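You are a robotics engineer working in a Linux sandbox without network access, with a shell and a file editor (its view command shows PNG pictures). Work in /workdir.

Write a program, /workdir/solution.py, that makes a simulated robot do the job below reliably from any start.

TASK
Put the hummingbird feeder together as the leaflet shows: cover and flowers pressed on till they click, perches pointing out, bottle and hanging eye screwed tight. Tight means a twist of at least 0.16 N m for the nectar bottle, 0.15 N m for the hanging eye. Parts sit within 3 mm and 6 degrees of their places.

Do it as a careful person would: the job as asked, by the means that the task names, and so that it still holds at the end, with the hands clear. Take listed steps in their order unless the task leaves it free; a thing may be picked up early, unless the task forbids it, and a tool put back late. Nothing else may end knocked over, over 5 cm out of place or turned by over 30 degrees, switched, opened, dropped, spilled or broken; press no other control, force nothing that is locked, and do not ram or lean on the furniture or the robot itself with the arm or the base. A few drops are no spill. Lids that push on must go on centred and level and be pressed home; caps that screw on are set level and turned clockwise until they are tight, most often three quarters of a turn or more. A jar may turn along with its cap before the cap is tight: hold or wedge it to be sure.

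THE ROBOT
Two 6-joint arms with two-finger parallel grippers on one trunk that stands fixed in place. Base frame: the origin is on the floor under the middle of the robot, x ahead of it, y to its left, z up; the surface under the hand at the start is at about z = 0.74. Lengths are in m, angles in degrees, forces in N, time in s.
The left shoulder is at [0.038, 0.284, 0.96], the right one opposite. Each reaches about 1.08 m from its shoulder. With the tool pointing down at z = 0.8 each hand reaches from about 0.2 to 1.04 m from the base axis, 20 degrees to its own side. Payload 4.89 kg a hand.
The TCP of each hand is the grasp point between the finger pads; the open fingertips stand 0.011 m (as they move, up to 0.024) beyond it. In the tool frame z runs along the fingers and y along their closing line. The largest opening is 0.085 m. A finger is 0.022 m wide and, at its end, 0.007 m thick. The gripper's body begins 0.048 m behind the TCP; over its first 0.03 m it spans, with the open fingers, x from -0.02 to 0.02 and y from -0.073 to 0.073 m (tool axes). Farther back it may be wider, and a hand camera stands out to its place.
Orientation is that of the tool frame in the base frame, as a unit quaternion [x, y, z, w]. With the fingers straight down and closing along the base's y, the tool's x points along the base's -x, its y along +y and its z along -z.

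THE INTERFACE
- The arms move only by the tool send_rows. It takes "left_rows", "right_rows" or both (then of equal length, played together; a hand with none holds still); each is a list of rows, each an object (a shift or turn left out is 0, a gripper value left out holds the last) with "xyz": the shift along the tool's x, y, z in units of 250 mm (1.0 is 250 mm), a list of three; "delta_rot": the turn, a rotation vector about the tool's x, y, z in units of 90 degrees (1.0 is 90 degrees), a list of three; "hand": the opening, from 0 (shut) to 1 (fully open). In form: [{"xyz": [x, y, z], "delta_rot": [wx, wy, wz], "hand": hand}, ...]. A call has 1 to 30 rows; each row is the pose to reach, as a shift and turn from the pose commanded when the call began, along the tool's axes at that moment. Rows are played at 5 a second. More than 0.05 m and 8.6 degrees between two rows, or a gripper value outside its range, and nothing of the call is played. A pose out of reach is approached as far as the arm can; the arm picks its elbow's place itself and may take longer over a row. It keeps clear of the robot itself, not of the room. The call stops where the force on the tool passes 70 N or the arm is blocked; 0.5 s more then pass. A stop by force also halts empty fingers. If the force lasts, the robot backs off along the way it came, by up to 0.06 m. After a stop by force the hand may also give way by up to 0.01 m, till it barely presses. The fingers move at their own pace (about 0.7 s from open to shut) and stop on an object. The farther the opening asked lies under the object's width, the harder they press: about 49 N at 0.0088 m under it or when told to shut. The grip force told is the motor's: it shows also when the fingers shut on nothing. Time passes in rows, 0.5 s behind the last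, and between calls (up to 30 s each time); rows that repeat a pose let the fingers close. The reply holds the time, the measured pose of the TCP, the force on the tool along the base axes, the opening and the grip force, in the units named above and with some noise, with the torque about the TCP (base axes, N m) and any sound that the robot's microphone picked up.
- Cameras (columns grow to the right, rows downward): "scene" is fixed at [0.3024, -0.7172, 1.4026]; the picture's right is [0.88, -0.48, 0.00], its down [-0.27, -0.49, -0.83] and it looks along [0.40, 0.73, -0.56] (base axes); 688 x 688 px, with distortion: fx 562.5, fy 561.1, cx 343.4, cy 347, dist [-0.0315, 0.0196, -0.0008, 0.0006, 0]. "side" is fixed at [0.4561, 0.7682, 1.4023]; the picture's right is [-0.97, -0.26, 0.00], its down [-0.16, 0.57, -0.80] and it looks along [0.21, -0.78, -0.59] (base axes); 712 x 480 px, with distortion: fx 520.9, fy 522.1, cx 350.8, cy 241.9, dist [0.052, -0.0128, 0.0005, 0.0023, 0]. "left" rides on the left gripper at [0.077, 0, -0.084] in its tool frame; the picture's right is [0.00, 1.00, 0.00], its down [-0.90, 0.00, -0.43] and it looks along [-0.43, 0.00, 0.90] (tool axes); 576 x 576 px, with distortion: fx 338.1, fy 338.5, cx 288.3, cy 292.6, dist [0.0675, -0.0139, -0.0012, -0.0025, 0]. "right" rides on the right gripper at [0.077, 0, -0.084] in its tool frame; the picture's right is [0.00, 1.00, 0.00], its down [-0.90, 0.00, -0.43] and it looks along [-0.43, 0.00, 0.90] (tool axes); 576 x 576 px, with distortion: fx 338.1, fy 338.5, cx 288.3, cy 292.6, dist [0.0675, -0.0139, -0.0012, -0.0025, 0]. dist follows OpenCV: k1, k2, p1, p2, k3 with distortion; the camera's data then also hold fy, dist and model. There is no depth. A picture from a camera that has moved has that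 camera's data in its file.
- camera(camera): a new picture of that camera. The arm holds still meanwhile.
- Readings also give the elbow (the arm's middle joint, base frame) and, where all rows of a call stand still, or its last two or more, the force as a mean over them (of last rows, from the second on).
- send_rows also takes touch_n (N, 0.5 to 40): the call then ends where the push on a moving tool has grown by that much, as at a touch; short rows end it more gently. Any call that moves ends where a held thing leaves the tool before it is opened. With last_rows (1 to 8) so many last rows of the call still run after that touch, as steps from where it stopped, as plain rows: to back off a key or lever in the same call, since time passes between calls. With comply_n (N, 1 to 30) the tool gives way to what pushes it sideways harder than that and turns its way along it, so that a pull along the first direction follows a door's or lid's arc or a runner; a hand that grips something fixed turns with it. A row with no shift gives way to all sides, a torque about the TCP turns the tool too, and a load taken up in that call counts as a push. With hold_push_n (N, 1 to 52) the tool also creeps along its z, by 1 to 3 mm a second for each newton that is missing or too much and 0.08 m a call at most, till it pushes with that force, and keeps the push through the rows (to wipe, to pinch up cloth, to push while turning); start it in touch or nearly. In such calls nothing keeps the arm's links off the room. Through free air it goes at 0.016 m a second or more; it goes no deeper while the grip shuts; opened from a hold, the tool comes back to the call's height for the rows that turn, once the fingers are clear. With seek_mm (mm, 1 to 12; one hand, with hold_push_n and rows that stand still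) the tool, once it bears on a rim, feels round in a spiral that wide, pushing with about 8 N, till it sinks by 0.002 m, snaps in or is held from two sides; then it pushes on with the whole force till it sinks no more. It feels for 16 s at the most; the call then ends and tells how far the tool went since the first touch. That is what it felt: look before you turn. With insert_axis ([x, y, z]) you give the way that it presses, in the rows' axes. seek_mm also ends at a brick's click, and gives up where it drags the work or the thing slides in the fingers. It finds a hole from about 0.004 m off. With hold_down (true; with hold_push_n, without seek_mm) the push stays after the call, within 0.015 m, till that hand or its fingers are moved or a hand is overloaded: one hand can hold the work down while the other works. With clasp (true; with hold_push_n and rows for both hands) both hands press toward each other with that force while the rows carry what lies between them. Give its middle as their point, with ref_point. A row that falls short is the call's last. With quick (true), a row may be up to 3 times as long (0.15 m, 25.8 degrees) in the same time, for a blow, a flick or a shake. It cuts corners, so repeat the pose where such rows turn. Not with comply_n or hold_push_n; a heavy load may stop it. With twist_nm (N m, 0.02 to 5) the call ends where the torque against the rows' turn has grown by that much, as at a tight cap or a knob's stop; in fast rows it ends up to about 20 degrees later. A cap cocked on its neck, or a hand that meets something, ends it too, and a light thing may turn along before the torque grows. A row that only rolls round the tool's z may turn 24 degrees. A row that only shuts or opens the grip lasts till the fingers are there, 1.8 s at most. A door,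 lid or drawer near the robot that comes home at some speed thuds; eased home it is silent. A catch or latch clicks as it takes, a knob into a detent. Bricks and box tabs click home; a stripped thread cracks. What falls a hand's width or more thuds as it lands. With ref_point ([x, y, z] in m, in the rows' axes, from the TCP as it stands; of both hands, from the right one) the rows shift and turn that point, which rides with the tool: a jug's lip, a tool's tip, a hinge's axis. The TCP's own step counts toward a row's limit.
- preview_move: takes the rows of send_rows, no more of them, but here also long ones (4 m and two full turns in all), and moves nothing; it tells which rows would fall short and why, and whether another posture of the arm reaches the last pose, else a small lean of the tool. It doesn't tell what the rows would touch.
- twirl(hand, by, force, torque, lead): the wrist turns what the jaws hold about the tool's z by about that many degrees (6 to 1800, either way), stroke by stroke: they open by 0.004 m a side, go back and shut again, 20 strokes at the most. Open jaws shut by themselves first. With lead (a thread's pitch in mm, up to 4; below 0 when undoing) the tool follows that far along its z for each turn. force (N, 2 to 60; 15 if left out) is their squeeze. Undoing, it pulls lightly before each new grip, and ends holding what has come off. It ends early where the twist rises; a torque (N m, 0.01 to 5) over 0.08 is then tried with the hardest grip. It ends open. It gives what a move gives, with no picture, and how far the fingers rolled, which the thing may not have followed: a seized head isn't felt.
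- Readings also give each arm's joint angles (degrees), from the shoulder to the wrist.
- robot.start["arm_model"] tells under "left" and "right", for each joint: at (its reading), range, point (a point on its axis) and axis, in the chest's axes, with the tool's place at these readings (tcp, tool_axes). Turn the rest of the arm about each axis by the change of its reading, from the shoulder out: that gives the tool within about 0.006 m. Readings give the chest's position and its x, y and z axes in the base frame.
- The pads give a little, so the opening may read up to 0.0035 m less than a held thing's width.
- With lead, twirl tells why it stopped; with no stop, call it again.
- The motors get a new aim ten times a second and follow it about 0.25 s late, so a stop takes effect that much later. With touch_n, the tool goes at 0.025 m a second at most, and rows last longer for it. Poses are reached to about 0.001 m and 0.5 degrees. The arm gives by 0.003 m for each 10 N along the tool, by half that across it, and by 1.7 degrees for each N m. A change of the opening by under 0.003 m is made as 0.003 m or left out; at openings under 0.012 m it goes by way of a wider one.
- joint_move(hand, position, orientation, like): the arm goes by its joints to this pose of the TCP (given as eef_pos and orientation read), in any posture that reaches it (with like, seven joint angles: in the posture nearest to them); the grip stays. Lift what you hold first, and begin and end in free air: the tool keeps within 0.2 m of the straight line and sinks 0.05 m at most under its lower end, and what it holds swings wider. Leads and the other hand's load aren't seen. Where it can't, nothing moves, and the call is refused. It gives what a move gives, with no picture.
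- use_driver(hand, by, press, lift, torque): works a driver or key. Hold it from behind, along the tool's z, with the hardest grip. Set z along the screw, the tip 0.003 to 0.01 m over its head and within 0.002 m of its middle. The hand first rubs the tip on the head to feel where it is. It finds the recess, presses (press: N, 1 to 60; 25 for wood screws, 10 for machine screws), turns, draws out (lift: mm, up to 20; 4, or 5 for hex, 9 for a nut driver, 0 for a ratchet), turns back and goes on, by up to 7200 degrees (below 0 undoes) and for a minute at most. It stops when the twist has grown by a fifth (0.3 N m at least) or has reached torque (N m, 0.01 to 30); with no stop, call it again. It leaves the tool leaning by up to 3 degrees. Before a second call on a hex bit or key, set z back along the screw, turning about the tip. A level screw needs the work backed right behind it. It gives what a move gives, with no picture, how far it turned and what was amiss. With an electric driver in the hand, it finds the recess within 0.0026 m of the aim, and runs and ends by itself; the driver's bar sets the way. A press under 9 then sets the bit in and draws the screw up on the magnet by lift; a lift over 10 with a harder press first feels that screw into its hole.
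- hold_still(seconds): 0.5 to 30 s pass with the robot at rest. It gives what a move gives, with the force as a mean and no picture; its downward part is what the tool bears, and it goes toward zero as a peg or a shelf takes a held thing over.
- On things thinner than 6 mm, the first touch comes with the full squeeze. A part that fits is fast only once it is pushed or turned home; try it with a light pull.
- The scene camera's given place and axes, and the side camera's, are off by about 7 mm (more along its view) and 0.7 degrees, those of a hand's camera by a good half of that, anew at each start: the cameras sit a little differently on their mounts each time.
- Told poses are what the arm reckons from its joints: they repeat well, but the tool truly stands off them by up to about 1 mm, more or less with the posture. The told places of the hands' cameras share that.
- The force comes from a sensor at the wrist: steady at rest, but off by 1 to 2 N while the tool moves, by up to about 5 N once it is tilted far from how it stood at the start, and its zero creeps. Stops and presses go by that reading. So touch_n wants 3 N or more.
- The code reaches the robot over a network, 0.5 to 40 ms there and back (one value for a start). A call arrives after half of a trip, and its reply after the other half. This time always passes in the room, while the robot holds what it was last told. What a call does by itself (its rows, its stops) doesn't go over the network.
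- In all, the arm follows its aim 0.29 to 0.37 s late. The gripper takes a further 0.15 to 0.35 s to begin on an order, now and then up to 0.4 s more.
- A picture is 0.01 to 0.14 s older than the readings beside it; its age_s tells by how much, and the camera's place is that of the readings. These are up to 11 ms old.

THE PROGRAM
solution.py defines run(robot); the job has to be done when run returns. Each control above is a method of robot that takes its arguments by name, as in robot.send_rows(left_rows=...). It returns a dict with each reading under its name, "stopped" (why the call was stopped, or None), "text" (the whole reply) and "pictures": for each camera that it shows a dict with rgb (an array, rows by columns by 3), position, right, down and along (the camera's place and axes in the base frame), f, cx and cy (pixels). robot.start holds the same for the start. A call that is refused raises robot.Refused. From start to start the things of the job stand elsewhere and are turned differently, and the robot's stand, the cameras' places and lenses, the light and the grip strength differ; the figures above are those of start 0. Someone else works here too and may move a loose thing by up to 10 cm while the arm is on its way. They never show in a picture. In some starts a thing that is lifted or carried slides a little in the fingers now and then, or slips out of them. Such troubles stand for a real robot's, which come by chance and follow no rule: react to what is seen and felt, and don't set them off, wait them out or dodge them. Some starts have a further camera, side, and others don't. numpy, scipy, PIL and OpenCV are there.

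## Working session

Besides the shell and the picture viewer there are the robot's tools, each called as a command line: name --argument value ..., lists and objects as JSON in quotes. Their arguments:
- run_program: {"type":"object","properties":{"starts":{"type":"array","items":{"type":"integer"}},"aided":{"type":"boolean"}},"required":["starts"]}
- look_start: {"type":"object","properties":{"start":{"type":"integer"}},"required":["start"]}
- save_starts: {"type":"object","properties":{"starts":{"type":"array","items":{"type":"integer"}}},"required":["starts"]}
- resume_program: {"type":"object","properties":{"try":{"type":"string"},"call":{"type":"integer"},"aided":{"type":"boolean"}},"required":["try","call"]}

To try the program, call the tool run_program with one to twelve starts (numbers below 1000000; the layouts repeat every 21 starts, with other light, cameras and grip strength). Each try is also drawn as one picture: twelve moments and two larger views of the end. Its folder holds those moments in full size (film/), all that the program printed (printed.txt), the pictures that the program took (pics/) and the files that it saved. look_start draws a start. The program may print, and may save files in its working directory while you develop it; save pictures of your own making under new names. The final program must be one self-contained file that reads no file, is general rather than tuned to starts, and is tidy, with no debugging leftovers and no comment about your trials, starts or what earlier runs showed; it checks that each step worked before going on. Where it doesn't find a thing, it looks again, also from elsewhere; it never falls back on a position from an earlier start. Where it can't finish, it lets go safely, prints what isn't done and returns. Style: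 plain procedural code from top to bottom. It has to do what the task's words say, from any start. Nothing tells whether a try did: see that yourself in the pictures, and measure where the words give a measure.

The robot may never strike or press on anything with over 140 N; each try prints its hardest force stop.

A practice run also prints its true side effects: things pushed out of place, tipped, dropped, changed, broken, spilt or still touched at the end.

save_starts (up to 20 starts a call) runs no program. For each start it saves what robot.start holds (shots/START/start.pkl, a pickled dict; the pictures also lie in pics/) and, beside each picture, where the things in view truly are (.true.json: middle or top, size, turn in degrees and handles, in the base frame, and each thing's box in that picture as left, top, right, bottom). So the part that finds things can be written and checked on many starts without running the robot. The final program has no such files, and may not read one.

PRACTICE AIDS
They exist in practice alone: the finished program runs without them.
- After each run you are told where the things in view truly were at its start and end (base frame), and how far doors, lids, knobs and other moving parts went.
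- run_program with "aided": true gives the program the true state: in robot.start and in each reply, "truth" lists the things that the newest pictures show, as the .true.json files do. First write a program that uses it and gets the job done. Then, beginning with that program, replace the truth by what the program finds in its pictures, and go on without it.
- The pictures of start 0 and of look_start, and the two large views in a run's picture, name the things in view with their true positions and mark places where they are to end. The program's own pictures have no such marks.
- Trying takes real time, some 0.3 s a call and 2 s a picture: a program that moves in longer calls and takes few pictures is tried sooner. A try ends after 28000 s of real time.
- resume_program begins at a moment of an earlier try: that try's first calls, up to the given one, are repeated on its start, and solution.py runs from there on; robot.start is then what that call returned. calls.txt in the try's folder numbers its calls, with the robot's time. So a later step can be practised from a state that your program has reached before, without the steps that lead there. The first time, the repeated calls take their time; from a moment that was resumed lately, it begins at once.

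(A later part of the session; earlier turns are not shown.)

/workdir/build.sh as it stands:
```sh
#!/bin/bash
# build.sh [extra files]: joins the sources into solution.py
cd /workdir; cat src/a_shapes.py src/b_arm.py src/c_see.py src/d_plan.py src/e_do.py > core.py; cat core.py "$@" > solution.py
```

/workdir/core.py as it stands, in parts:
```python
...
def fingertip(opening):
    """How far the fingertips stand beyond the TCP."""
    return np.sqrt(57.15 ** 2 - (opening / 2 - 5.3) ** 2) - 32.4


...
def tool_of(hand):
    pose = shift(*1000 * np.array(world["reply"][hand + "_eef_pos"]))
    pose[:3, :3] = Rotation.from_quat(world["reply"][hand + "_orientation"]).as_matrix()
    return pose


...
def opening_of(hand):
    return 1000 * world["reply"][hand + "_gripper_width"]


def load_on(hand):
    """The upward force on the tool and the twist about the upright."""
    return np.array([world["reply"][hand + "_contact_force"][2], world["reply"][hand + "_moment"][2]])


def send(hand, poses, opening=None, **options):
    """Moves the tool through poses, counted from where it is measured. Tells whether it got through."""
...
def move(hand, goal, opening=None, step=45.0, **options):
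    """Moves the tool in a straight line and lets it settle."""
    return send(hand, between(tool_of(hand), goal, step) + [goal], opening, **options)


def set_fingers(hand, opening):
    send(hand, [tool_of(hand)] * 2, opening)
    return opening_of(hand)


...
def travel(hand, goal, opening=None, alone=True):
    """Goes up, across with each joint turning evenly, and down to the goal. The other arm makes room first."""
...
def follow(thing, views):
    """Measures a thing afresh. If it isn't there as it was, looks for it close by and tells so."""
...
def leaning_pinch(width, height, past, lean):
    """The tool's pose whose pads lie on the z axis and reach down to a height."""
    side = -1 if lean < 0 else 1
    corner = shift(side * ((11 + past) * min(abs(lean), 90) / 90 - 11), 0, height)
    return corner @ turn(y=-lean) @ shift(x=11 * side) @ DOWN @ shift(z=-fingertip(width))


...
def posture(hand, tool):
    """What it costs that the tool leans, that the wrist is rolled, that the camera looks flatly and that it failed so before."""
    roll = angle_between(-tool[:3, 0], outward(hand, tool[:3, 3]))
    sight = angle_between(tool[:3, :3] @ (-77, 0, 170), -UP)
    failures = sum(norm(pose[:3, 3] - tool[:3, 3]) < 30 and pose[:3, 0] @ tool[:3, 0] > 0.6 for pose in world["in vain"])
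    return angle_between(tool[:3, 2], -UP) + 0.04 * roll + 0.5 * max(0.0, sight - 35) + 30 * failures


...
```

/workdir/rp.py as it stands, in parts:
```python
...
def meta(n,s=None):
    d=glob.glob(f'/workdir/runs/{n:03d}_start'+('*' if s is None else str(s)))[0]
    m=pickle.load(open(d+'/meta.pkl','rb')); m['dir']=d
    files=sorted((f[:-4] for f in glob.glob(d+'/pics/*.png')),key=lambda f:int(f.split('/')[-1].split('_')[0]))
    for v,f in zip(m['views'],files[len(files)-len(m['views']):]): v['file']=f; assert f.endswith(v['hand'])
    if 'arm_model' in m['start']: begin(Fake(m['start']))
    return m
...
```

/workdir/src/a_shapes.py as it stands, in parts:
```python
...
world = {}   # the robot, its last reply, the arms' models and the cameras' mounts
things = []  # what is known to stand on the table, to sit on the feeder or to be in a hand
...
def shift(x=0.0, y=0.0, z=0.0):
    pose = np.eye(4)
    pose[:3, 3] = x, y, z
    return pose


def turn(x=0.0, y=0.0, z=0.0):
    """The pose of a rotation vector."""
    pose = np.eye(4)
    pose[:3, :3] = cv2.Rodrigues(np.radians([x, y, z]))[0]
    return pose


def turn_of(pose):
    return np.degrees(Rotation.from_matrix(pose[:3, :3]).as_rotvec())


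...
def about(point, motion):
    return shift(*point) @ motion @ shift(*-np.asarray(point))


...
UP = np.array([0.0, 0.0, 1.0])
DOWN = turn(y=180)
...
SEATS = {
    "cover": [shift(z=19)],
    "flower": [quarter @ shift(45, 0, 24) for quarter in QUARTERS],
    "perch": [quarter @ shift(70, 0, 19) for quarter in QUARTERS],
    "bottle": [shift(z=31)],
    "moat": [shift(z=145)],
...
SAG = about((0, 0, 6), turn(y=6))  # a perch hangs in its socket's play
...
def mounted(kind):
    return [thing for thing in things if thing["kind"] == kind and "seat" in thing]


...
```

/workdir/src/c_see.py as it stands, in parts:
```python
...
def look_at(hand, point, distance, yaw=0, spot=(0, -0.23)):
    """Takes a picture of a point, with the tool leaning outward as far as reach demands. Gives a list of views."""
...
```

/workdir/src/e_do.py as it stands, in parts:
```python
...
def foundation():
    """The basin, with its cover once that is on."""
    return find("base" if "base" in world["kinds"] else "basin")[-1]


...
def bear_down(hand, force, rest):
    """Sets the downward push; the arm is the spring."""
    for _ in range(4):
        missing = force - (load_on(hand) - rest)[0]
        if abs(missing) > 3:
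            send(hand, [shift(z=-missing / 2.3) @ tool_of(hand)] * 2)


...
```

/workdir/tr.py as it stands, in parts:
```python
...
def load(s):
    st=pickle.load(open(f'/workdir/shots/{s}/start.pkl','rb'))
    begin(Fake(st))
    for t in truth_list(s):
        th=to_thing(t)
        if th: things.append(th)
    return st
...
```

```bash
cd /workdir; cat > x1.py <<'EOF'


import pickle
def tp(tag):
    r = world["robot"].camera(camera="scene")
    b = [t for t in r["truth"] if t["name"] == "feeder cover"]
    ps = [t for t in r["truth"] if t["name"] == "perch"]
    print(tag, round(r["clock"]), [(t["centre"], t["tilt"], t["yaw"]) for t in b], [(t["yaw"], t["tilt"], t["centre"][2]) for t in ps], flush=True)
def run(robot):
    w, th, hl = pickle.load(open("/workdir/runs/030_start17/meta.pkl", "rb"))["states"][262]
    world.update(w); things[:] = th; world["robot"] = robot; world["reply"] = robot.hold_still(seconds=0.5)
    tp("start")
    hand = "left"
    for k, (mode, way) in enumerate((("press", -1), ("press", 1), ("pinch", -1), ("pinch", 1))):
        base = foundation()
        follow(base, look_at(hand, base["pose"][:3, 3] + 30 * UP, 220))
        perch = mounted("perch")[k]
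        pose = perch["pose"] @ inv(SAG)
        out = pose[:3, 0]
        print("==", mode, way, "yaw", np.degrees(np.arctan2(out[1], out[0])).round())
        if mode == "press":
            tools = [pose @ shift(x=-1, z=28 + fingertip(0)) @ turn(z=y) @ DOWN for y in (0, 180)]
            tool = min(tools, key=lambda t: posture(hand, t))
            travel(hand, shift(z=20) @ tool, 0)
            rest = load_on(hand)
            send(hand, [shift(z=z) @ tool for z in np.arange(18, -4, -1.0)], touch_n=3)
            print(load_on(hand) - rest, tool_of(hand)[:3, 3] - tool[:3, 3])
            tp("pressed")
            move(hand, shift(*out * 2.5 * way) @ tool_of(hand), step=0.6)
            print(load_on(hand) - rest)
            tp("dragged")
            move(hand, shift(z=5) @ tool_of(hand), step=0.5)
        else:
            tools = [pose @ turn(z=y) @ leaning_pinch(12, 22, 11, 0) for y in (90, 270)]
            tool = min(tools, key=lambda t: posture(hand, t))
            travel(hand, shift(z=25) @ tool, 26)
            move(hand, tool, step=4.0)
            print(set_fingers(hand, 0))
            rest = load_on(hand)
            tp("pinched")
            move(hand, shift(*out * 2.5 * way - 1.5 * UP) @ tool_of(hand), step=0.6)
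            print(load_on(hand) - rest)
            tp("dragged")
            set_fingers(hand, 20)
        tp("let go")
        world["reply"] = robot.hold_still(seconds=3); tp("3 s")
        world["reply"] = robot.hold_still(seconds=20); tp("23 s")
        move(hand, shift(z=40) @ tool_of(hand))
EOF
./build.sh x1.py
```

```text
(no output)
```

resume_program --try "030_start17" --call 262 --aided true

```text
start 17: the program crashed; ended at 486 s after 2 calls; force stops 0; side effects: none; picture: runs/035_start17/film.png
truly, at the start (base frame, m): nectar basin middle [0.613, 0.013, 0.754], turned 101.0 degrees; perch middle [0.825, 0.327, 0.754], turned 64.0 degrees; perch middle [0.602, 0.224, 0.754], turned -125.0 degrees; perch middle [0.672, 0.144, 0.754], turned -48.0 degrees; perch middle [0.941, 0.337, 0.754], turned -11.0 degrees; ant moat middle [0.675, -0.328, 0.748], turned -140.0 degrees; feeder cover middle [0.846, 0.108, 0.754], turned -78.0 degrees; feeding flower middle [1.006, -0.285, 0.751], turned -110.0 degrees; feeding flower middle [0.837, -0.313, 0.751], turned 129.0 degrees; feeding flower middle [0.948, -0.303, 0.751], turned 1.0 degrees; feeding flower middle [0.775, -0.058, 0.751], turned -86.0 degrees; nectar bottle middle [0.858, -0.101, 0.768], turned 117.0 degrees; hanging eye middle [1.055, -0.228, 0.747], turned -24.0 degrees; flower holder middle [0.755, -0.215, 0.747], turned -90.0 degrees
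truly, at the end (base frame, m): nectar basin middle [0.613, -0.028, 0.754], turned 102.0 degrees; perch middle [0.581, 0.055, 0.772], turned 111.0 degrees; perch middle [0.53, -0.06, 0.772], turned -159.0 degrees; perch middle [0.645, -0.111, 0.772], turned -69.0 degrees; perch middle [0.696, 0.005, 0.772], turned 21.0 degrees; ant moat middle [0.675, -0.328, 0.748], turned -140.0 degrees; feeder cover middle [0.613, -0.028, 0.773], turned -69.0 degrees; feeding flower middle [0.629, -0.07, 0.775], turned -163.0 degrees; feeding flower middle [0.655, -0.012, 0.775], turned 153.0 degrees; feeding flower middle [0.597, 0.014, 0.775], turned 36.0 degrees; feeding flower middle [0.571, -0.044, 0.775], turned -80.0 degrees; nectar bottle middle [0.858, -0.101, 0.768], turned 117.0 degrees; hanging eye middle [1.055, -0.228, 0.747], turned -24.0 degrees; flower holder middle [0.755, -0.215, 0.747], turned -90.0 degrees; bottle holder middle [0.943, -0.156, 0.753], turned -93.0 degrees
Traceback (most recent call last):
  File "solution.py", line 1495, in run
    tp("start")
    ~~^^^^^^^^^
  File "solution.py", line 1491, in tp
    print(tag, round(r["clock"]), [(t["centre"], t["tilt"], t["yaw"]) for t in b], [(t["yaw"], t["tilt"], t["centre"][2]) for t in ps], flush=True)
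                     ~^^^^^^^^^
KeyError: 'clock'
```

```bash
cd /workdir; sed -i 's/round(r\["clock"\])/round(world["reply"]["clock"])/' x1.py; ./build.sh x1.py; tail -50 solution.py | head -12
```

```text
    for hand in HANDS:
        park(hand)


import pickle
def tp(tag):
    r = world["robot"].camera(camera="scene")
    b = [t for t in r["truth"] if t["name"] == "feeder cover"]
    ps = [t for t in r["truth"] if t["name"] == "perch"]
    print(tag, round(world["reply"]["clock"]), [(t["centre"], t["tilt"], t["yaw"]) for t in b], [(t["yaw"], t["tilt"], t["centre"][2]) for t in ps], flush=True)
def run(robot):
    w, th, hl = pickle.load(open("/workdir/runs/030_start17/meta.pkl", "rb"))["states"][262]
```

resume_program --try "030_start17" --call 262 --aided true

```text
start 17: the program ran to its end; ended at 639 s after 60 calls; force stops 0; side effects: none; picture: runs/036_start17/film.png
truly, at the start (base frame, m): nectar basin middle [0.613, 0.013, 0.754], turned 101.0 degrees; perch middle [0.825, 0.327, 0.754], turned 64.0 degrees; perch middle [0.602, 0.224, 0.754], turned -125.0 degrees; perch middle [0.672, 0.144, 0.754], turned -48.0 degrees; perch middle [0.941, 0.337, 0.754], turned -11.0 degrees; ant moat middle [0.675, -0.328, 0.748], turned -140.0 degrees; feeder cover middle [0.846, 0.108, 0.754], turned -78.0 degrees; feeding flower middle [1.006, -0.285, 0.751], turned -110.0 degrees; feeding flower middle [0.837, -0.313, 0.751], turned 129.0 degrees; feeding flower middle [0.948, -0.303, 0.751], turned 1.0 degrees; feeding flower middle [0.775, -0.058, 0.751], turned -86.0 degrees; nectar bottle middle [0.858, -0.101, 0.768], turned 117.0 degrees; hanging eye middle [1.055, -0.228, 0.747], turned -24.0 degrees; flower holder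 middle [0.755, -0.215, 0.747], turned -90.0 degrees
truly, at the end (base frame, m): nectar basin middle [0.618, -0.026, 0.754], turned 102.0 degrees; perch middle [0.586, 0.057, 0.772], turned 111.0 degrees; perch middle [0.535, -0.058, 0.772], turned -159.0 degrees; perch middle [0.65, -0.109, 0.772], turned -69.0 degrees; perch middle [0.701, 0.007, 0.772], turned 21.0 degrees; ant moat middle [0.675, -0.328, 0.748], turned -140.0 degrees; feeder cover middle [0.618, -0.026, 0.773], turned -69.0 degrees; feeding flower middle [0.634, -0.068, 0.775], turned -163.0 degrees; feeding flower middle [0.66, -0.009, 0.775], turned 153.0 degrees; feeding flower middle [0.602, 0.016, 0.775], turned 36.0 degrees; feeding flower middle [0.576, -0.042, 0.775], turned -80.0 degrees; nectar bottle middle [0.858, -0.101, 0.768], turned 117.0 degrees; hanging eye middle [1.055, -0.228, 0.747], turned -24.0 degrees; flower holder middle [0.755, -0.215, 0.747], turned -90.0 degrees; bottle holder middle [0.943, -0.156, 0.753], turned -93.0 degrees
7, 0.773], 0, -69.0)] [(111.0, 6, 0.772), (-159.0, 6, 0.772), (-69.0, 6, 0.772), (21.0, 1, 0.773)]
let go 499 [([0.614, -0.027, 0.773], 0, -69.0)] [(111.0, 6, 0.772), (-159.0, 6, 0.772), (-69.0, 6, 0.772), (21.0, 6, 0.772)]
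3 s 503 [([0.614, -0.027, 0.773], 0, -69.0)] [(111.0, 6, 0.772), (-159.0, 6, 0.772), (-69.0, 6, 0.772), (21.0, 6, 0.772)]
23 s 523 [([0.614, -0.027, 0.773], 0, -69.0)] [(111.0, 6, 0.772), (-159.0, 6, 0.772), (-69.0, 6, 0.772), (21.0, 6, 0.772)]
== press 1 yaw 111.0
[-0.3  -0.01] [ 0.70948685 -0.24814386  0.09595786]
pressed 534 [([0.613, -0.026, 0.773], 0, -69.0)] [(111.0, 4, 0.772), (-159.0, 6, 0.772), (-69.0, 6, 0.772), (21.0, 6, 0.772)]
[-0.2  -0.01]
dragged 536 [([0.613, -0.026, 0.773], 0, -69.0)] [(111.0, 6, 0.771), (-159.0, 6, 0.772), (-69.0, 6, 0.772), (21.0, 6, 0.772)]
let go 539 [([0.613, -0.026, 0.773], 0, -69.0)] [(111.0, 6, 0.772), (-159.0, 6, 0.772), (-69.0, 6, 0.772), (21.0, 6, 0.772)]
3 s 542 [([0.613, -0.026, 0.773], 0, -69.0)] [(111.0, 6, 0.772), (-159.0, 6, 0.772), (-69.0, 6, 0.772), (21.0, 6, 0.772)]
23 s 563 [([0.613, -0.026, 0.773], 0, -69.0)] [(111.0, 6, 0.772), (-159.0, 6, 0.772), (-69.0, 6, 0.772), (21.0, 6, 0.772)]
== pinch -1 yaw -159.0
12.0
pinched 574 [([0.613, -0.026, 0.773], 0, -69.0)] [(111.0, 6, 0.772), (-159.0, 3, 0.774), (-69.0, 6, 0.772), (21.0, 6, 0.772)]
[3.3 0. ]
dragged 576 [([0.615, -0.025, 0.773], 0, -69.0)] [(111.0, 6, 0.772), (-159.0, 3, 0.774), (-69.0, 6, 0.772), (21.0, 6, 0.772)]
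let go 577 [([0.618, -0.024, 0.773], 0, -69.0)] [(111.0, 6, 0.772), (-159.0, 6, 0.772), (-69.0, 6, 0.772), (21.0, 6, 0.772)]
3 s 580 [([0.618, -0.024, 0.773], 0, -69.0)] [(111.0, 6, 0.772), (-159.0, 6, 0.772), (-69.0, 6, 0.772), (21.0, 6, 0.772)]
23 s 601 [([0.618, -0.024, 0.773], 0, -69.0)] [(111.0, 6, 0.772), (-159.0, 6, 0.772), (-69.0, 6, 0.772), (21.0, 6, 0.772)]
== pinch 1 yaw -69.0
12.0
pinched 611 [([0.618, -0.024, 0.773], 0, -69.0)] [(111.0, 6, 0.772), (-159.0, 6, 0.772), (-69.0, 3, 0.774), (21.0, 6, 0.772)]
[ 2.4  -0.02]
dragged 612 [([0.618, -0.026, 0.773], 0, -69.0)] [(111.0, 6, 0.772), (-159.0, 6, 0.772), (-69.0, 3, 0.774), (21.0, 6, 0.772)]
let go 614 [([0.618, -0.026, 0.773], 0, -69.0)] [(111.0, 6, 0.772), (-159.0, 6, 0.772), (-69.0, 6, 0.772), (21.0, 6, 0.772)]
3 s 618 [([0.618, -0.026, 0.773], 0, -69.0)] [(111.0, 6, 0.772), (-159.0, 6, 0.772), (-69.0, 6, 0.772), (21.0, 6, 0.772)]
23 s 638 [([0.618, -0.026, 0.773], 0, -69.0)] [(111.0, 6, 0.772), (-159.0, 6, 0.772), (-69.0, 6, 0.771), (21.0, 6, 0.772)]
```

```bash
cd /workdir; head -6 runs/036_start17/printed.txt | cut -c1-200; cat > x2.py <<'EOF'


import pickle
def tp():
    r = world["robot"].camera(camera="scene")
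    b = [t for t in r["truth"] if t["name"] == "feeder cover"]
    ps = [t for t in r["truth"] if t["name"] == "perch"]
    return [t["tilt"] for t in b], [t["tilt"] for t in ps]
def run(robot):
    w, th, hl = pickle.load(open("/workdir/runs/030_start17/meta.pkl", "rb"))["states"][262]
    world.update(w); things[:] = th; world["robot"] = robot; world["reply"] = robot.hold_still(seconds=0.5)
    hand = "left"
    base = foundation()
    follow(base, look_at(hand, base["pose"][:3, 3] + 30 * UP, 220))
    cover = base["pose"] @ SEATS["cover"][0]
    tools = [cover @ turn(z=y) @ leaning_pinch(38, 17, 11, 0) for y in (45, 135, 225, 315)]
    tool = min(tools, key=lambda t: posture(hand, t))
    travel(hand, shift(z=25) @ tool, 46)
    move(hand, tool, step=4.0)
    print(set_fingers(hand, 0))
    zero = tool_of(hand)
    up = shift(z=12) @ zero
    move(hand, up, step=4.0)
    axis = base["pose"][:3, 0]
    out = []
    for a in np.arange(-1.2, 1.21, 0.06):
        move(hand, shift(z=6) @ about(up[:3, 3], turn(*axis * (a + 3))) @ up)
        goal = about(up[:3, 3], turn(*axis * a)) @ up
        send(hand, [goal] * 3)
        got = turn_of(tool_of(hand) @ inv(zero))
        out.append((round(float(got @ axis), 2), round(float(got @ base["pose"][:3, 1]), 2), *tp()))
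    for o in sorted(out):
        print(*o)
EOF
./build.sh x2.py
```

```text
start 486 [([0.613, -0.028, 0.773], 0, -69.0)] [(111.0, 6, 0.772), (-159.0, 6, 0.772), (-69.0, 6, 0.772), (21.0, 6, 0.772)]
== press -1 yaw 21.0
[ 0.5  -0.01] [ 0.28901036 -0.12186051 -0.60378218]
pressed 495 [([0.614, -0.027, 0.773], 0, -69.0)] [(111.0, 6, 0.772), (-159.0, 6, 0.772), (-69.0, 6, 0.772), (21.0, 0, 0.773)]
[ 0.   -0.01]
dragged 496 [([0.614, -0.027, 0.773], 0, -69.0)] [(111.0, 6, 0.772), (-159.0, 6, 0.772), (-69.0, 6, 0.772), (21.0, 1, 0.773)]
```

resume_program --try "030_start17" --call 262 --aided true

```text
start 17: the program ran to its end; ended at 588 s after 130 calls; force stops 0; side effects: hf cover is still touched; picture: runs/037_start17/film.png
truly, at the start (base frame, m): nectar basin middle [0.613, 0.013, 0.754], turned 101.0 degrees; perch middle [0.825, 0.327, 0.754], turned 64.0 degrees; perch middle [0.602, 0.224, 0.754], turned -125.0 degrees; perch middle [0.672, 0.144, 0.754], turned -48.0 degrees; perch middle [0.941, 0.337, 0.754], turned -11.0 degrees; ant moat middle [0.675, -0.328, 0.748], turned -140.0 degrees; feeder cover middle [0.846, 0.108, 0.754], turned -78.0 degrees; feeding flower middle [1.006, -0.285, 0.751], turned -110.0 degrees; feeding flower middle [0.837, -0.313, 0.751], turned 129.0 degrees; feeding flower middle [0.948, -0.303, 0.751], turned 1.0 degrees; feeding flower middle [0.775, -0.058, 0.751], turned -86.0 degrees; nectar bottle middle [0.858, -0.101, 0.768], turned 117.0 degrees; hanging eye middle [1.055, -0.228, 0.747], turned -24.0 degrees; flower holder middle [0.755, -0.215, 0.747], turned -90.0 degrees
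truly, at the end (base frame, m): nectar basin middle [0.613, -0.026, 0.767], turned 102.0 degrees; perch middle [0.58, 0.056, 0.786], turned 111.0 degrees; perch middle [0.53, -0.059, 0.784], turned -159.0 degrees; perch middle [0.645, -0.109, 0.782], turned -69.0 degrees; perch middle [0.696, 0.006, 0.784], turned 21.0 degrees; ant moat middle [0.675, -0.328, 0.748], turned -140.0 degrees; feeder cover middle [0.613, -0.026, 0.786], turned -69.0 degrees; feeding flower middle [0.629, -0.068, 0.787], turned -163.0 degrees; feeding flower middle [0.655, -0.01, 0.788], turned 153.0 degrees; feeding flower middle [0.597, 0.015, 0.789], turned 36.0 degrees; feeding flower middle [0.571, -0.043, 0.788], turned -80.0 degrees; nectar bottle middle [0.858, -0.101, 0.768], turned 117.0 degrees; hanging eye middle [1.055, -0.228, 0.747], turned -24.0 degrees; flower holder middle [0.755, -0.215, 0.747], turned -90.0 degrees; bottle holder middle [0.943, -0.156, 0.753], turned -93.0 degrees
37.6
-1.27 0.15 [1] [8, 6, 5, 7]
-1.11 0.18 [1] [7, 6, 5, 7]
-1.11 0.18 [1] [7, 6, 5, 7]
-1.01 -0.3 [1] [7, 7, 5, 6]
-0.86 0.15 [1] [7, 6, 5, 7]
-0.63 -0.13 [1] [7, 6, 6, 6]
-0.61 0.12 [1] [7, 6, 6, 7]
-0.57 -0.45 [1] [7, 7, 6, 6]
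-0.57 -0.04 [1] [7, 6, 6, 6]
-0.57 -0.04 [1] [7, 6, 6, 6]
-0.54 -0.2 [1] [7, 6, 6, 6]
-0.54 -0.2 [1] [7, 6, 6, 6]
-0.51 0.06 [1] [7, 6, 6, 6]
-0.38 -0.16 [0] [7, 6, 6, 6]
-0.32 -0.07 [0] [7, 6, 6, 6]
-0.19 0.13 [0] [6, 6, 6, 6]
-0.03 0.16 [0] [6, 6, 6, 7]
0.0 0.0 [0] [6, 6, 6, 6]
0.07 -0.32 [0] [6, 7, 6, 6]
0.07 -0.32 [0] [6, 7, 6, 6]
0.13 0.19 [0] [6, 6, 6, 7]
0.22 0.13 [0] [6, 6, 6, 6]
0.25 -0.03 [0] [6, 6, 7, 6]
0.28 0.23 [0] [6, 6, 6, 7]
0.35 -0.09 [0] [6, 6, 7, 6]
0.41 0.42 [1] [6, 6, 7, 7]
0.51 -0.06 [0] [6, 6, 7, 6]
0.51 -0.06 [0] [6, 6, 7, 6]
0.67 -0.03 [1] [6, 6, 7, 6]
0.67 -0.03 [1] [6, 6, 7, 6]
0.67 -0.03 [1] [6, 6, 7, 6]
0.73 0.07 [1] [6, 6, 7, 6]
0.73 0.07 [1] [6, 6, 7, 6]
0.79 0.17 [1] [5, 6, 7, 7]
0.79 0.17 [1] [5, 6, 7, 7]
0.92 -0.06 [1] [5, 6, 7, 6]
0.95 0.2 [1] [5, 6, 7, 7]
1.21 0.17 [1] [5, 6, 7, 7]
1.31 -0.31 [1] [5, 7, 7, 6]
1.31 -0.31 [1] [5, 7, 8, 6]
1.56 0.08 [1] [5, 6, 8, 7]
```

```bash
cd /workdir; ls v | head -80; ls pics | head; ls runs/003_start0 runs/003_start0/pics | head -60; cat e1.py | head -30
```

```text
a.png
a1.png
b.png
c.png
cov.pkl
leaf.png
p1a.txt
p1b.txt
sides.png
runs/003_start0:
calls.txt
film
film.png
log.pkl
pics
printed.txt
solution.py

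runs/003_start0/pics:
000_left.json
000_left.png
000_right.json
000_right.png
000_scene.json
000_scene.png
000_side.json
000_side.png
003_right.json
003_right.png
006_right.json
006_right.png
009_right.json
009_right.png
012_right.json
012_right.png
015_right.json
015_right.png
017_right.json
017_right.png
020_right.json
020_right.png
023_right.json
023_right.png
025_right.json
025_right.png
028_right.json
028_right.png
031_right.json
031_right.png
033_right.json
033_right.png
036_right.json
036_right.png
039_right.json
039_right.png
041_right.json
041_right.png
044_right.json
044_right.png
047_right.json
047_right.png
051_left.json
051_left.png
053_left.json
053_left.png
056_left.json
056_left.png
058_left.json
058_left.png
def run(robot):
    init(robot)
    print(robot.start.keys()); print(robot.start['truth'])
    T=robot.start['truth']
    r=go('left',[0.5,0.45,1.08]); print(r['text']); print(r.keys(), r['pictures'].keys())
    # leaflet
    for y in(-0.05,-0.2):
        R=ry(-25)@DOWN
        r=go('right',aim([1.10,y,0.85],R,0.26),R);print(brief(r,'right'))
        r=snap('right','leaf');print(r['text'],r['pictures'].keys())
    go('right',[0.8,-0.2,1.0],DOWN)
    for name,c,d in(('bottle',[0.897,-0.245,0.768],0.19),('eye',[0.843,-0.156,0.747],0.165),('flower',[0.649,-0.23,0.751],0.15),('perch',[0.617,-0.163,0.754],0.155),('basin',[0.715,-0.027,0.754],0.17)):
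        for yaw in (0,90,-90):
            R=rz(yaw)@DOWN
            r=go('right',aim(c,R,d),R);print(name,brief(r,'right'))
            r=snap('right',name)
    go('right',[0.6,-0.4,1.05],DOWN)
    for name,c,d in(('cover',[0.737,0.212,0.754],0.17),('moat',[0.903,0.077,0.748],0.15)):
        for yaw in (0,90,-90):
            R=rz(yaw)@DOWN
            r=go('left',aim(c,R,d),R);print(name,brief(r,'left'))
            r=snap('left',name)
    print(r['truth'])
    pickle.dump(S['log'],open('log.pkl','wb'))
```

View /workdir/runs/030_start17/film.png

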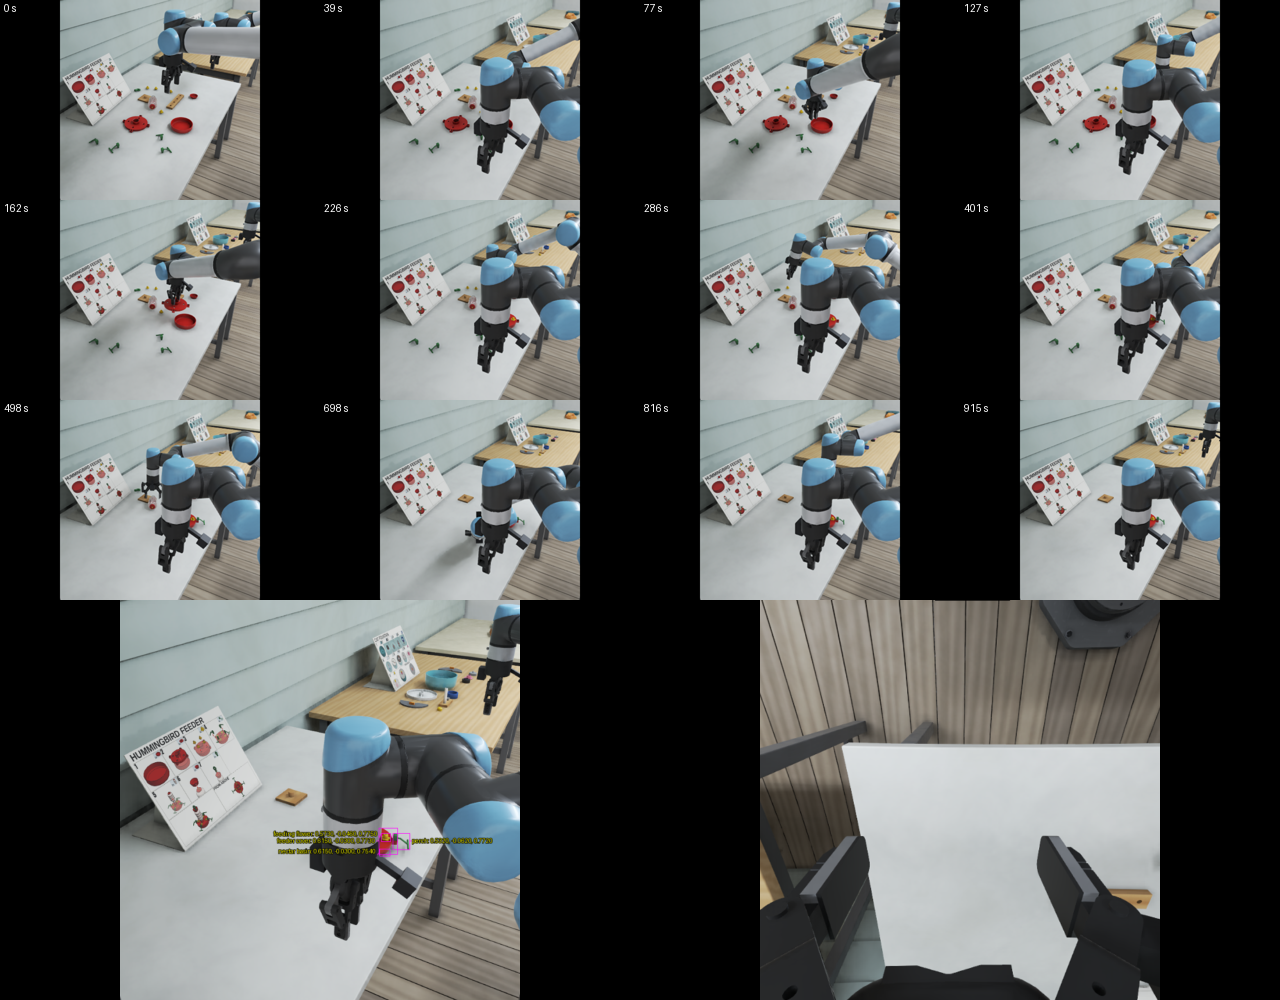

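View /workdir/v/leaf.png

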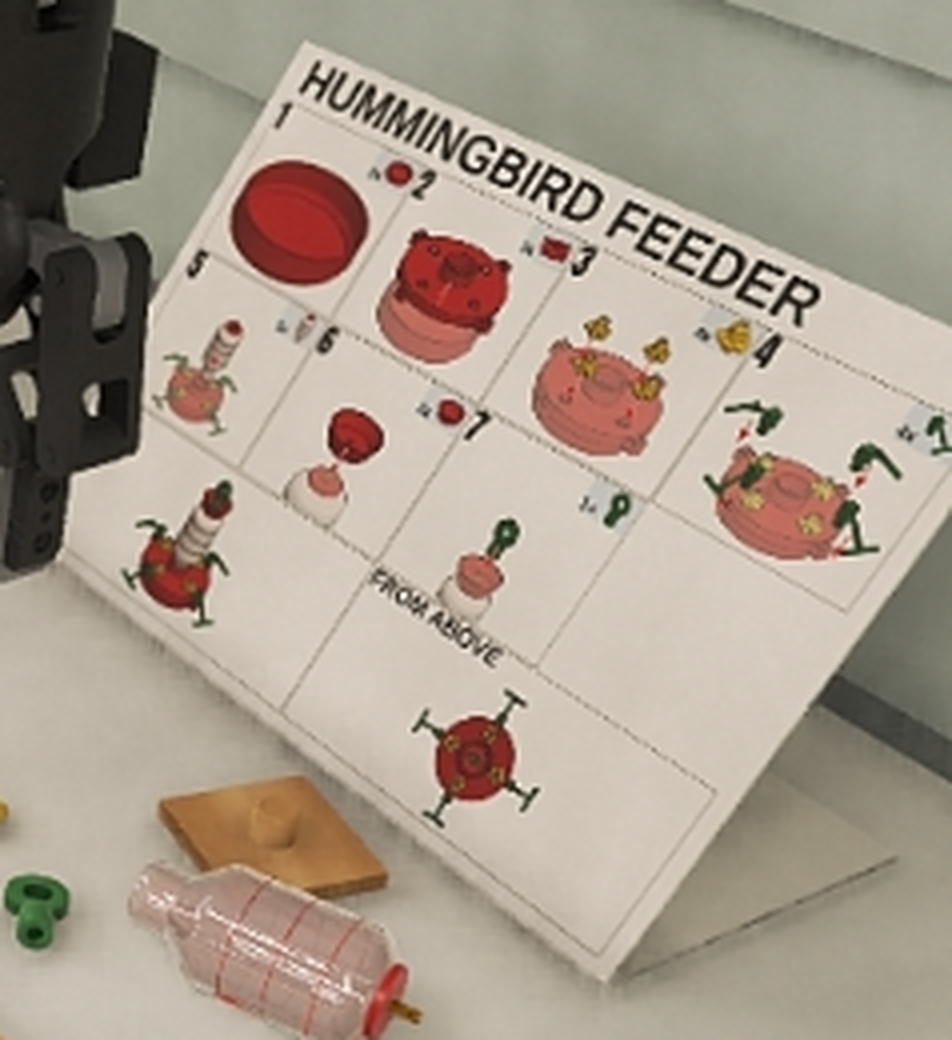

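```bash
cd /workdir; cat > q.py <<'EOF'
import glob,pickle,collections,numpy as np
c=collections.Counter()
for d in sorted(glob.glob('runs/028_*')+glob.glob('runs/029_*')+glob.glob('runs/030_*')):
    m=pickle.load(open(d+'/meta.pkl','rb'))
    for v in m['views']:
        if v['truth'] and 'inspect' in v['stack']:
            b=[x for x in v['truth'] if x['name']=='nectar basin']
            if b:
                for p in v['truth']:
                    if p['name']=='perch' and abs(np.linalg.norm(np.array(p['centre'][:2])-b[0]['centre'][:2])-.089)<.004 and .768<p['centre'][2]<.78:
                        c[p['tilt']]+=1
                        if p['tilt']!=6: print(d,v['n'],p)
print(c)
EOF
python q.py
cat > x3.py <<'EOF'


import pickle
def tp(tag):
    r = world["robot"].camera(camera="scene")
    b = [t for t in r["truth"] if t["name"] == "feeder cover"]
    ps = [t for t in r["truth"] if t["name"] == "perch"]
    print(tag, round(world["reply"]["clock"]), [(t["centre"], t["tilt"]) for t in b], [(t["tilt"], t["centre"][2]) for t in ps], "click" * world["clicked"], flush=True)
def run(robot):
    w, th, hl = pickle.load(open("/workdir/runs/030_start17/meta.pkl", "rb"))["states"][262]
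    world.update(w); things[:] = th; world["robot"] = robot; world["reply"] = robot.hold_still(seconds=0.5); world["clicked"] = False
    hand = "left"
    for k, way in enumerate(((-1, 0), (-1, 1), (1, 0), (-1, -1))):
        base = foundation()
        follow(base, look_at(hand, base["pose"][:3, 3] + 30 * UP, 220))
        pose = mounted("perch")[k]["pose"] @ inv(SAG)
        out, side = pose[:3, 0], pose[:3, 1]
        print("==", way, "yaw", np.degrees(np.arctan2(out[1], out[0])).round())
        tools = [pose @ SAG @ turn(z=y) @ leaning_pinch(12, 17, 11, 0) for y in (0, 180)]
        tool = min(tools, key=lambda t: posture(hand, t))
        travel(hand, shift(z=25) @ tool, 26)
        move(hand, tool, step=4.0)
        set_fingers(hand, 0)
        rest = load_on(hand)
        level = pose @ inv(pose @ SAG) @ tool
        move(hand, shift(z=1.5) @ level, step=0.6)
        move(hand, shift(*3 * (way[0] * out + way[1] * side)) @ level, step=0.6)
        bear_down(hand, 4, rest)
        print(load_on(hand) - rest, opening_of(hand))
        tp("seated")
        set_fingers(hand, 19)
        tp("let go")
        world["reply"] = robot.hold_still(seconds=10); tp("10 s")
        move(hand, shift(z=40) @ tool_of(hand))
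EOF
./build.sh x3.py
```

```text
runs/030_start19 445 {'name': 'perch', 'centre': [0.784, -0.092, 0.772], 'size': [0.048, 0.04, 0.029], 'yaw': -80.0, 'tilt': 7, 'foot_top_z': [0.755, 0.789]}
runs/030_start19 447 {'name': 'perch', 'centre': [0.784, -0.092, 0.772], 'size': [0.048, 0.04, 0.029], 'yaw': -80.0, 'tilt': 7, 'foot_top_z': [0.755, 0.789]}
Counter({6: 866, 7: 2})
```

resume_program --try "030_start17" --call 262 --aided true

```text
start 17: the program ran to its end; ended at 594 s after 57 calls; force stops 0; side effects: none; picture: runs/038_start17/film.png
truly, at the start (base frame, m): nectar basin middle [0.613, 0.013, 0.754], turned 101.0 degrees; perch middle [0.825, 0.327, 0.754], turned 64.0 degrees; perch middle [0.602, 0.224, 0.754], turned -125.0 degrees; perch middle [0.672, 0.144, 0.754], turned -48.0 degrees; perch middle [0.941, 0.337, 0.754], turned -11.0 degrees; ant moat middle [0.675, -0.328, 0.748], turned -140.0 degrees; feeder cover middle [0.846, 0.108, 0.754], turned -78.0 degrees; feeding flower middle [1.006, -0.285, 0.751], turned -110.0 degrees; feeding flower middle [0.837, -0.313, 0.751], turned 129.0 degrees; feeding flower middle [0.948, -0.303, 0.751], turned 1.0 degrees; feeding flower middle [0.775, -0.058, 0.751], turned -86.0 degrees; nectar bottle middle [0.858, -0.101, 0.768], turned 117.0 degrees; hanging eye middle [1.055, -0.228, 0.747], turned -24.0 degrees; flower holder middle [0.755, -0.215, 0.747], turned -90.0 degrees
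truly, at the end (base frame, m): nectar basin middle [0.606, -0.03, 0.754], turned 102.0 degrees; perch middle [0.574, 0.053, 0.772], turned 111.0 degrees; perch middle [0.523, -0.062, 0.772], turned -159.0 degrees; perch middle [0.638, -0.113, 0.772], turned -69.0 degrees; perch middle [0.689, 0.002, 0.772], turned 21.0 degrees; ant moat middle [0.675, -0.328, 0.748], turned -140.0 degrees; feeder cover middle [0.606, -0.03, 0.773], turned -69.0 degrees; feeding flower middle [0.622, -0.072, 0.775], turned -163.0 degrees; feeding flower middle [0.648, -0.014, 0.775], turned 153.0 degrees; feeding flower middle [0.59, 0.012, 0.775], turned 36.0 degrees; feeding flower middle [0.564, -0.046, 0.775], turned -80.0 degrees; nectar bottle middle [0.858, -0.101, 0.768], turned 117.0 degrees; hanging eye middle [1.055, -0.228, 0.747], turned -24.0 degrees; flower holder middle [0.755, -0.215, 0.747], turned -90.0 degrees; bottle holder middle [0.943, -0.156, 0.753], turned -93.0 degrees
== (-1, 0) yaw 21.0
[ 2.9  -0.02] 12.0
seated 498 [([0.61, -0.028, 0.773], 0)] [(6, 0.772), (6, 0.772), (6, 0.772), (1, 0.773)] 
let go 500 [([0.61, -0.028, 0.773], 0)] [(6, 0.772), (6, 0.772), (6, 0.772), (6, 0.772)] 
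10 s 510 [([0.61, -0.028, 0.773], 0)] [(6, 0.772), (6, 0.772), (6, 0.772), (6, 0.772)] 
== (-1, 1) yaw 111.0
[3.3 0. ] 12.0
seated 526 [([0.61, -0.032, 0.773], 0)] [(0, 0.773), (6, 0.772), (6, 0.772), (6, 0.772)] 
let go 527 [([0.61, -0.032, 0.773], 0)] [(6, 0.772), (6, 0.772), (6, 0.772), (6, 0.772)] 
10 s 538 [([0.61, -0.032, 0.773], 0)] [(6, 0.772), (6, 0.772), (6, 0.772), (6, 0.772)] 
== (1, 0) yaw -158.0
[2.6  0.01] 12.0
seated 553 [([0.608, -0.032, 0.773], 0)] [(6, 0.772), (1, 0.773), (6, 0.772), (6, 0.772)] 
let go 554 [([0.608, -0.032, 0.773], 0)] [(6, 0.772), (6, 0.772), (6, 0.772), (6, 0.772)] 
10 s 565 [([0.608, -0.032, 0.773], 0)] [(6, 0.772), (6, 0.772), (6, 0.772), (6, 0.772)] 
== (-1, -1) yaw -68.0
[ 1.2  -0.02] 12.0
seated 581 [([0.606, -0.03, 0.773], 0)] [(6, 0.772), (6, 0.772), (1, 0.773), (6, 0.772)] 
let go 582 [([0.606, -0.03, 0.773], 0)] [(6, 0.772), (6, 0.772), (6, 0.772), (6, 0.772)] 
10 s 593 [([0.606, -0.03, 0.773], 0)] [(6, 0.772), (6, 0.772), (6, 0.772), (6, 0.772)]
```

```bash
cd /workdir; cat > x4.py <<'EOF'


import pickle
def tp(tag):
    out = {}
    for cam in ("side", "scene"):
        r = world["robot"].camera(camera=cam)
        out |= {(t["name"][-5:], round(t["yaw"] / 10)): (t["tilt"], t["centre"][2]) for t in r["truth"] if t["name"] in ("perch", "feeder cover")}
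    print(tag, round(world["reply"]["clock"]), out, "click" * world["clicked"], flush=True)
def run(robot):
    w, th, hl = pickle.load(open("/workdir/runs/030_start17/meta.pkl", "rb"))["states"][262]
    world.update(w); things[:] = th; world["robot"] = robot; world["reply"] = robot.hold_still(seconds=0.5); world["clicked"] = False
    base = foundation()
    follow(base, look_at("left", base["pose"][:3, 3] + 30 * UP, 220))
    perch = min(mounted("perch"), key=lambda t: t["pose"][1, 3])
    pose = perch["pose"] @ inv(SAG)
    out = pose[:3, 0]
    print("out", out)
    # left fingertips lean on the far side of the cover
    spot = base["pose"] @ perch["seat"] @ inv(SAG) @ shift(-115, 0, 27.5)
    lean = spot @ turn(y=-35) @ turn(z=180) @ DOWN @ shift(z=-fingertip(0) - 6)
    print(lean[:3, 2], lean[:3, 0], travel("left", shift(z=25) @ lean, 0))
    rest = load_on("left")
    send("left", [shift(z=z) @ lean for z in np.arange(23, -8, -1.5)], touch_n=4)
    bear_down("left", 22, rest)
    print("left", load_on("left") - rest, tool_of("left")[:3, 3] - lean[:3, 3])
    hand = "right"
    tools = [pose @ shift(z=28 + fingertip(0)) @ turn(z=y) @ DOWN for y in (0, 180)]
    tool = min(tools, key=lambda t: -t[:3, 0] @ out)
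    print(travel(hand, shift(z=20) @ tool, 0, alone=False))
    rest = load_on(hand)
    send(hand, [shift(z=z) @ tool for z in np.arange(18, -4, -1.0)], touch_n=3)
    for force in (8, 16, 25, 35, 45, 55, 62):
        bear_down(hand, force, rest)
        world["reply"] = robot.hold_still(seconds=2)
        print(force, load_on(hand) - rest, (tool_of(hand)[:3, 3] - tool[:3, 3]).round(1))
        tp("  pressed")
    bear_down(hand, 5, rest)
    move(hand, shift(z=40) @ tool_of(hand), step=3.0)
    tp("let go")
    move("left", shift(z=60) @ tool_of("left"), step=5.0)
    tp("both off")
EOF
./build.sh x4.py
```

```text
(no output)
```

resume_program --try "030_start17" --call 262 --aided true

```text
start 17: the program ran to its end; ended at 542 s after 45 calls; force stops 0; side effects: none; picture: runs/039_start17/film.png
truly, at the start (base frame, m): nectar basin middle [0.613, 0.013, 0.754], turned 101.0 degrees; perch middle [0.825, 0.327, 0.754], turned 64.0 degrees; perch middle [0.602, 0.224, 0.754], turned -125.0 degrees; perch middle [0.672, 0.144, 0.754], turned -48.0 degrees; perch middle [0.941, 0.337, 0.754], turned -11.0 degrees; ant moat middle [0.675, -0.328, 0.748], turned -140.0 degrees; feeder cover middle [0.846, 0.108, 0.754], turned -78.0 degrees; feeding flower middle [1.006, -0.285, 0.751], turned -110.0 degrees; feeding flower middle [0.837, -0.313, 0.751], turned 129.0 degrees; feeding flower middle [0.948, -0.303, 0.751], turned 1.0 degrees; feeding flower middle [0.775, -0.058, 0.751], turned -86.0 degrees; nectar bottle middle [0.858, -0.101, 0.768], turned 117.0 degrees; hanging eye middle [1.055, -0.228, 0.747], turned -24.0 degrees; flower holder middle [0.755, -0.215, 0.747], turned -90.0 degrees
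truly, at the end (base frame, m): nectar basin middle [0.615, -0.028, 0.754], turned 100.0 degrees; perch middle [0.583, 0.054, 0.772], turned 111.0 degrees; perch middle [0.532, -0.06, 0.772], turned -159.0 degrees; perch middle [0.647, -0.112, 0.772], turned -69.0 degrees; perch middle [0.698, 0.004, 0.772], turned 21.0 degrees; ant moat middle [0.675, -0.328, 0.748], turned -140.0 degrees; feeder cover middle [0.615, -0.028, 0.773], turned -69.0 degrees; feeding flower middle [0.631, -0.07, 0.775], turned -163.0 degrees; feeding flower middle [0.657, -0.012, 0.775], turned 153.0 degrees; feeding flower middle [0.599, 0.014, 0.775], turned 36.0 degrees; feeding flower middle [0.573, -0.045, 0.775], turned -80.0 degrees; nectar bottle middle [0.858, -0.101, 0.768], turned 117.0 degrees; hanging eye middle [1.055, -0.228, 0.747], turned -24.0 degrees; flower holder middle [0.755, -0.215, 0.747], turned -90.0 degrees; bottle holder middle [0.943, -0.156, 0.753], turned -93.0 degrees
out [ 3.60984322e-01 -9.32571884e-01 -1.91779768e-06]
[ 0.20705027 -0.53490028 -0.81915314] [ 0.29570233 -0.76391885  0.57357487] True
left [22.   -0.05] [ 0.10512323  0.38532267 -6.48748309]
True
8 [6.1  0.02] [ 0.3  0.1 -1.1]
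  pressed 512 {('perch', 11): (6, 0.772), ('perch', -16): (6, 0.772), ('perch', -7): (0, 0.773), ('perch', 2): (6, 0.772), ('cover', -7): (0, 0.773)} 
16 [14.9   0.05] [ 0.8  0.  -1.3]
  pressed 515 {('perch', 11): (6, 0.773), ('perch', -16): (6, 0.772), ('perch', -7): (1, 0.772), ('perch', 2): (6, 0.772), ('cover', -7): (0, 0.773)} 
25 [23.2   0.08] [ 0.8 -0.1 -1.4]
  pressed 519 {('perch', 11): (6, 0.773), ('perch', -16): (6, 0.772), ('perch', -7): (1, 0.772), ('perch', 2): (6, 0.772), ('cover', -7): (1, 0.774)} 
35 [33.5  0.1] [ 1.5  0.  -1.6]
  pressed 522 {('perch', 11): (5, 0.774), ('perch', -16): (6, 0.772), ('perch', -7): (1, 0.772), ('perch', 2): (6, 0.772), ('cover', -7): (1, 0.774)} 
45 [43.    0.18] [ 2.7  0.6 -1.7]
  pressed 526 {('perch', 11): (5, 0.774), ('perch', -16): (6, 0.773), ('perch', -7): (1, 0.772), ('perch', 2): (6, 0.772), ('cover', -7): (1, 0.774)} 
55 [54.6   0.22] [ 3.2  0.5 -1.9]
  pressed 529 {('perch', 11): (5, 0.775), ('perch', -16): (6, 0.773), ('perch', -7): (2, 0.772), ('perch', 2): (6, 0.773), ('cover', -7): (2, 0.774)} 
62 [60.3   0.22] [ 3.8  0.9 -2.1]
  pressed 533 {('perch', 11): (5, 0.776), ('perch', -16): (6, 0.773), ('perch', -7): (2, 0.772), ('perch', 2): (7, 0.773), ('cover', -7): (2, 0.775)} 
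let go 539 {('perch', 11): (6, 0.772), ('perch', -16): (6, 0.772), ('perch', -7): (6, 0.772), ('perch', 2): (6, 0.772), ('cover', -7): (0, 0.773)} 
both off 542 {('perch', 11): (6, 0.772), ('perch', -16): (6, 0.772), ('perch', -7): (6, 0.772), ('perch', 2): (6, 0.772), ('cover', -7): (0, 0.773)}
```

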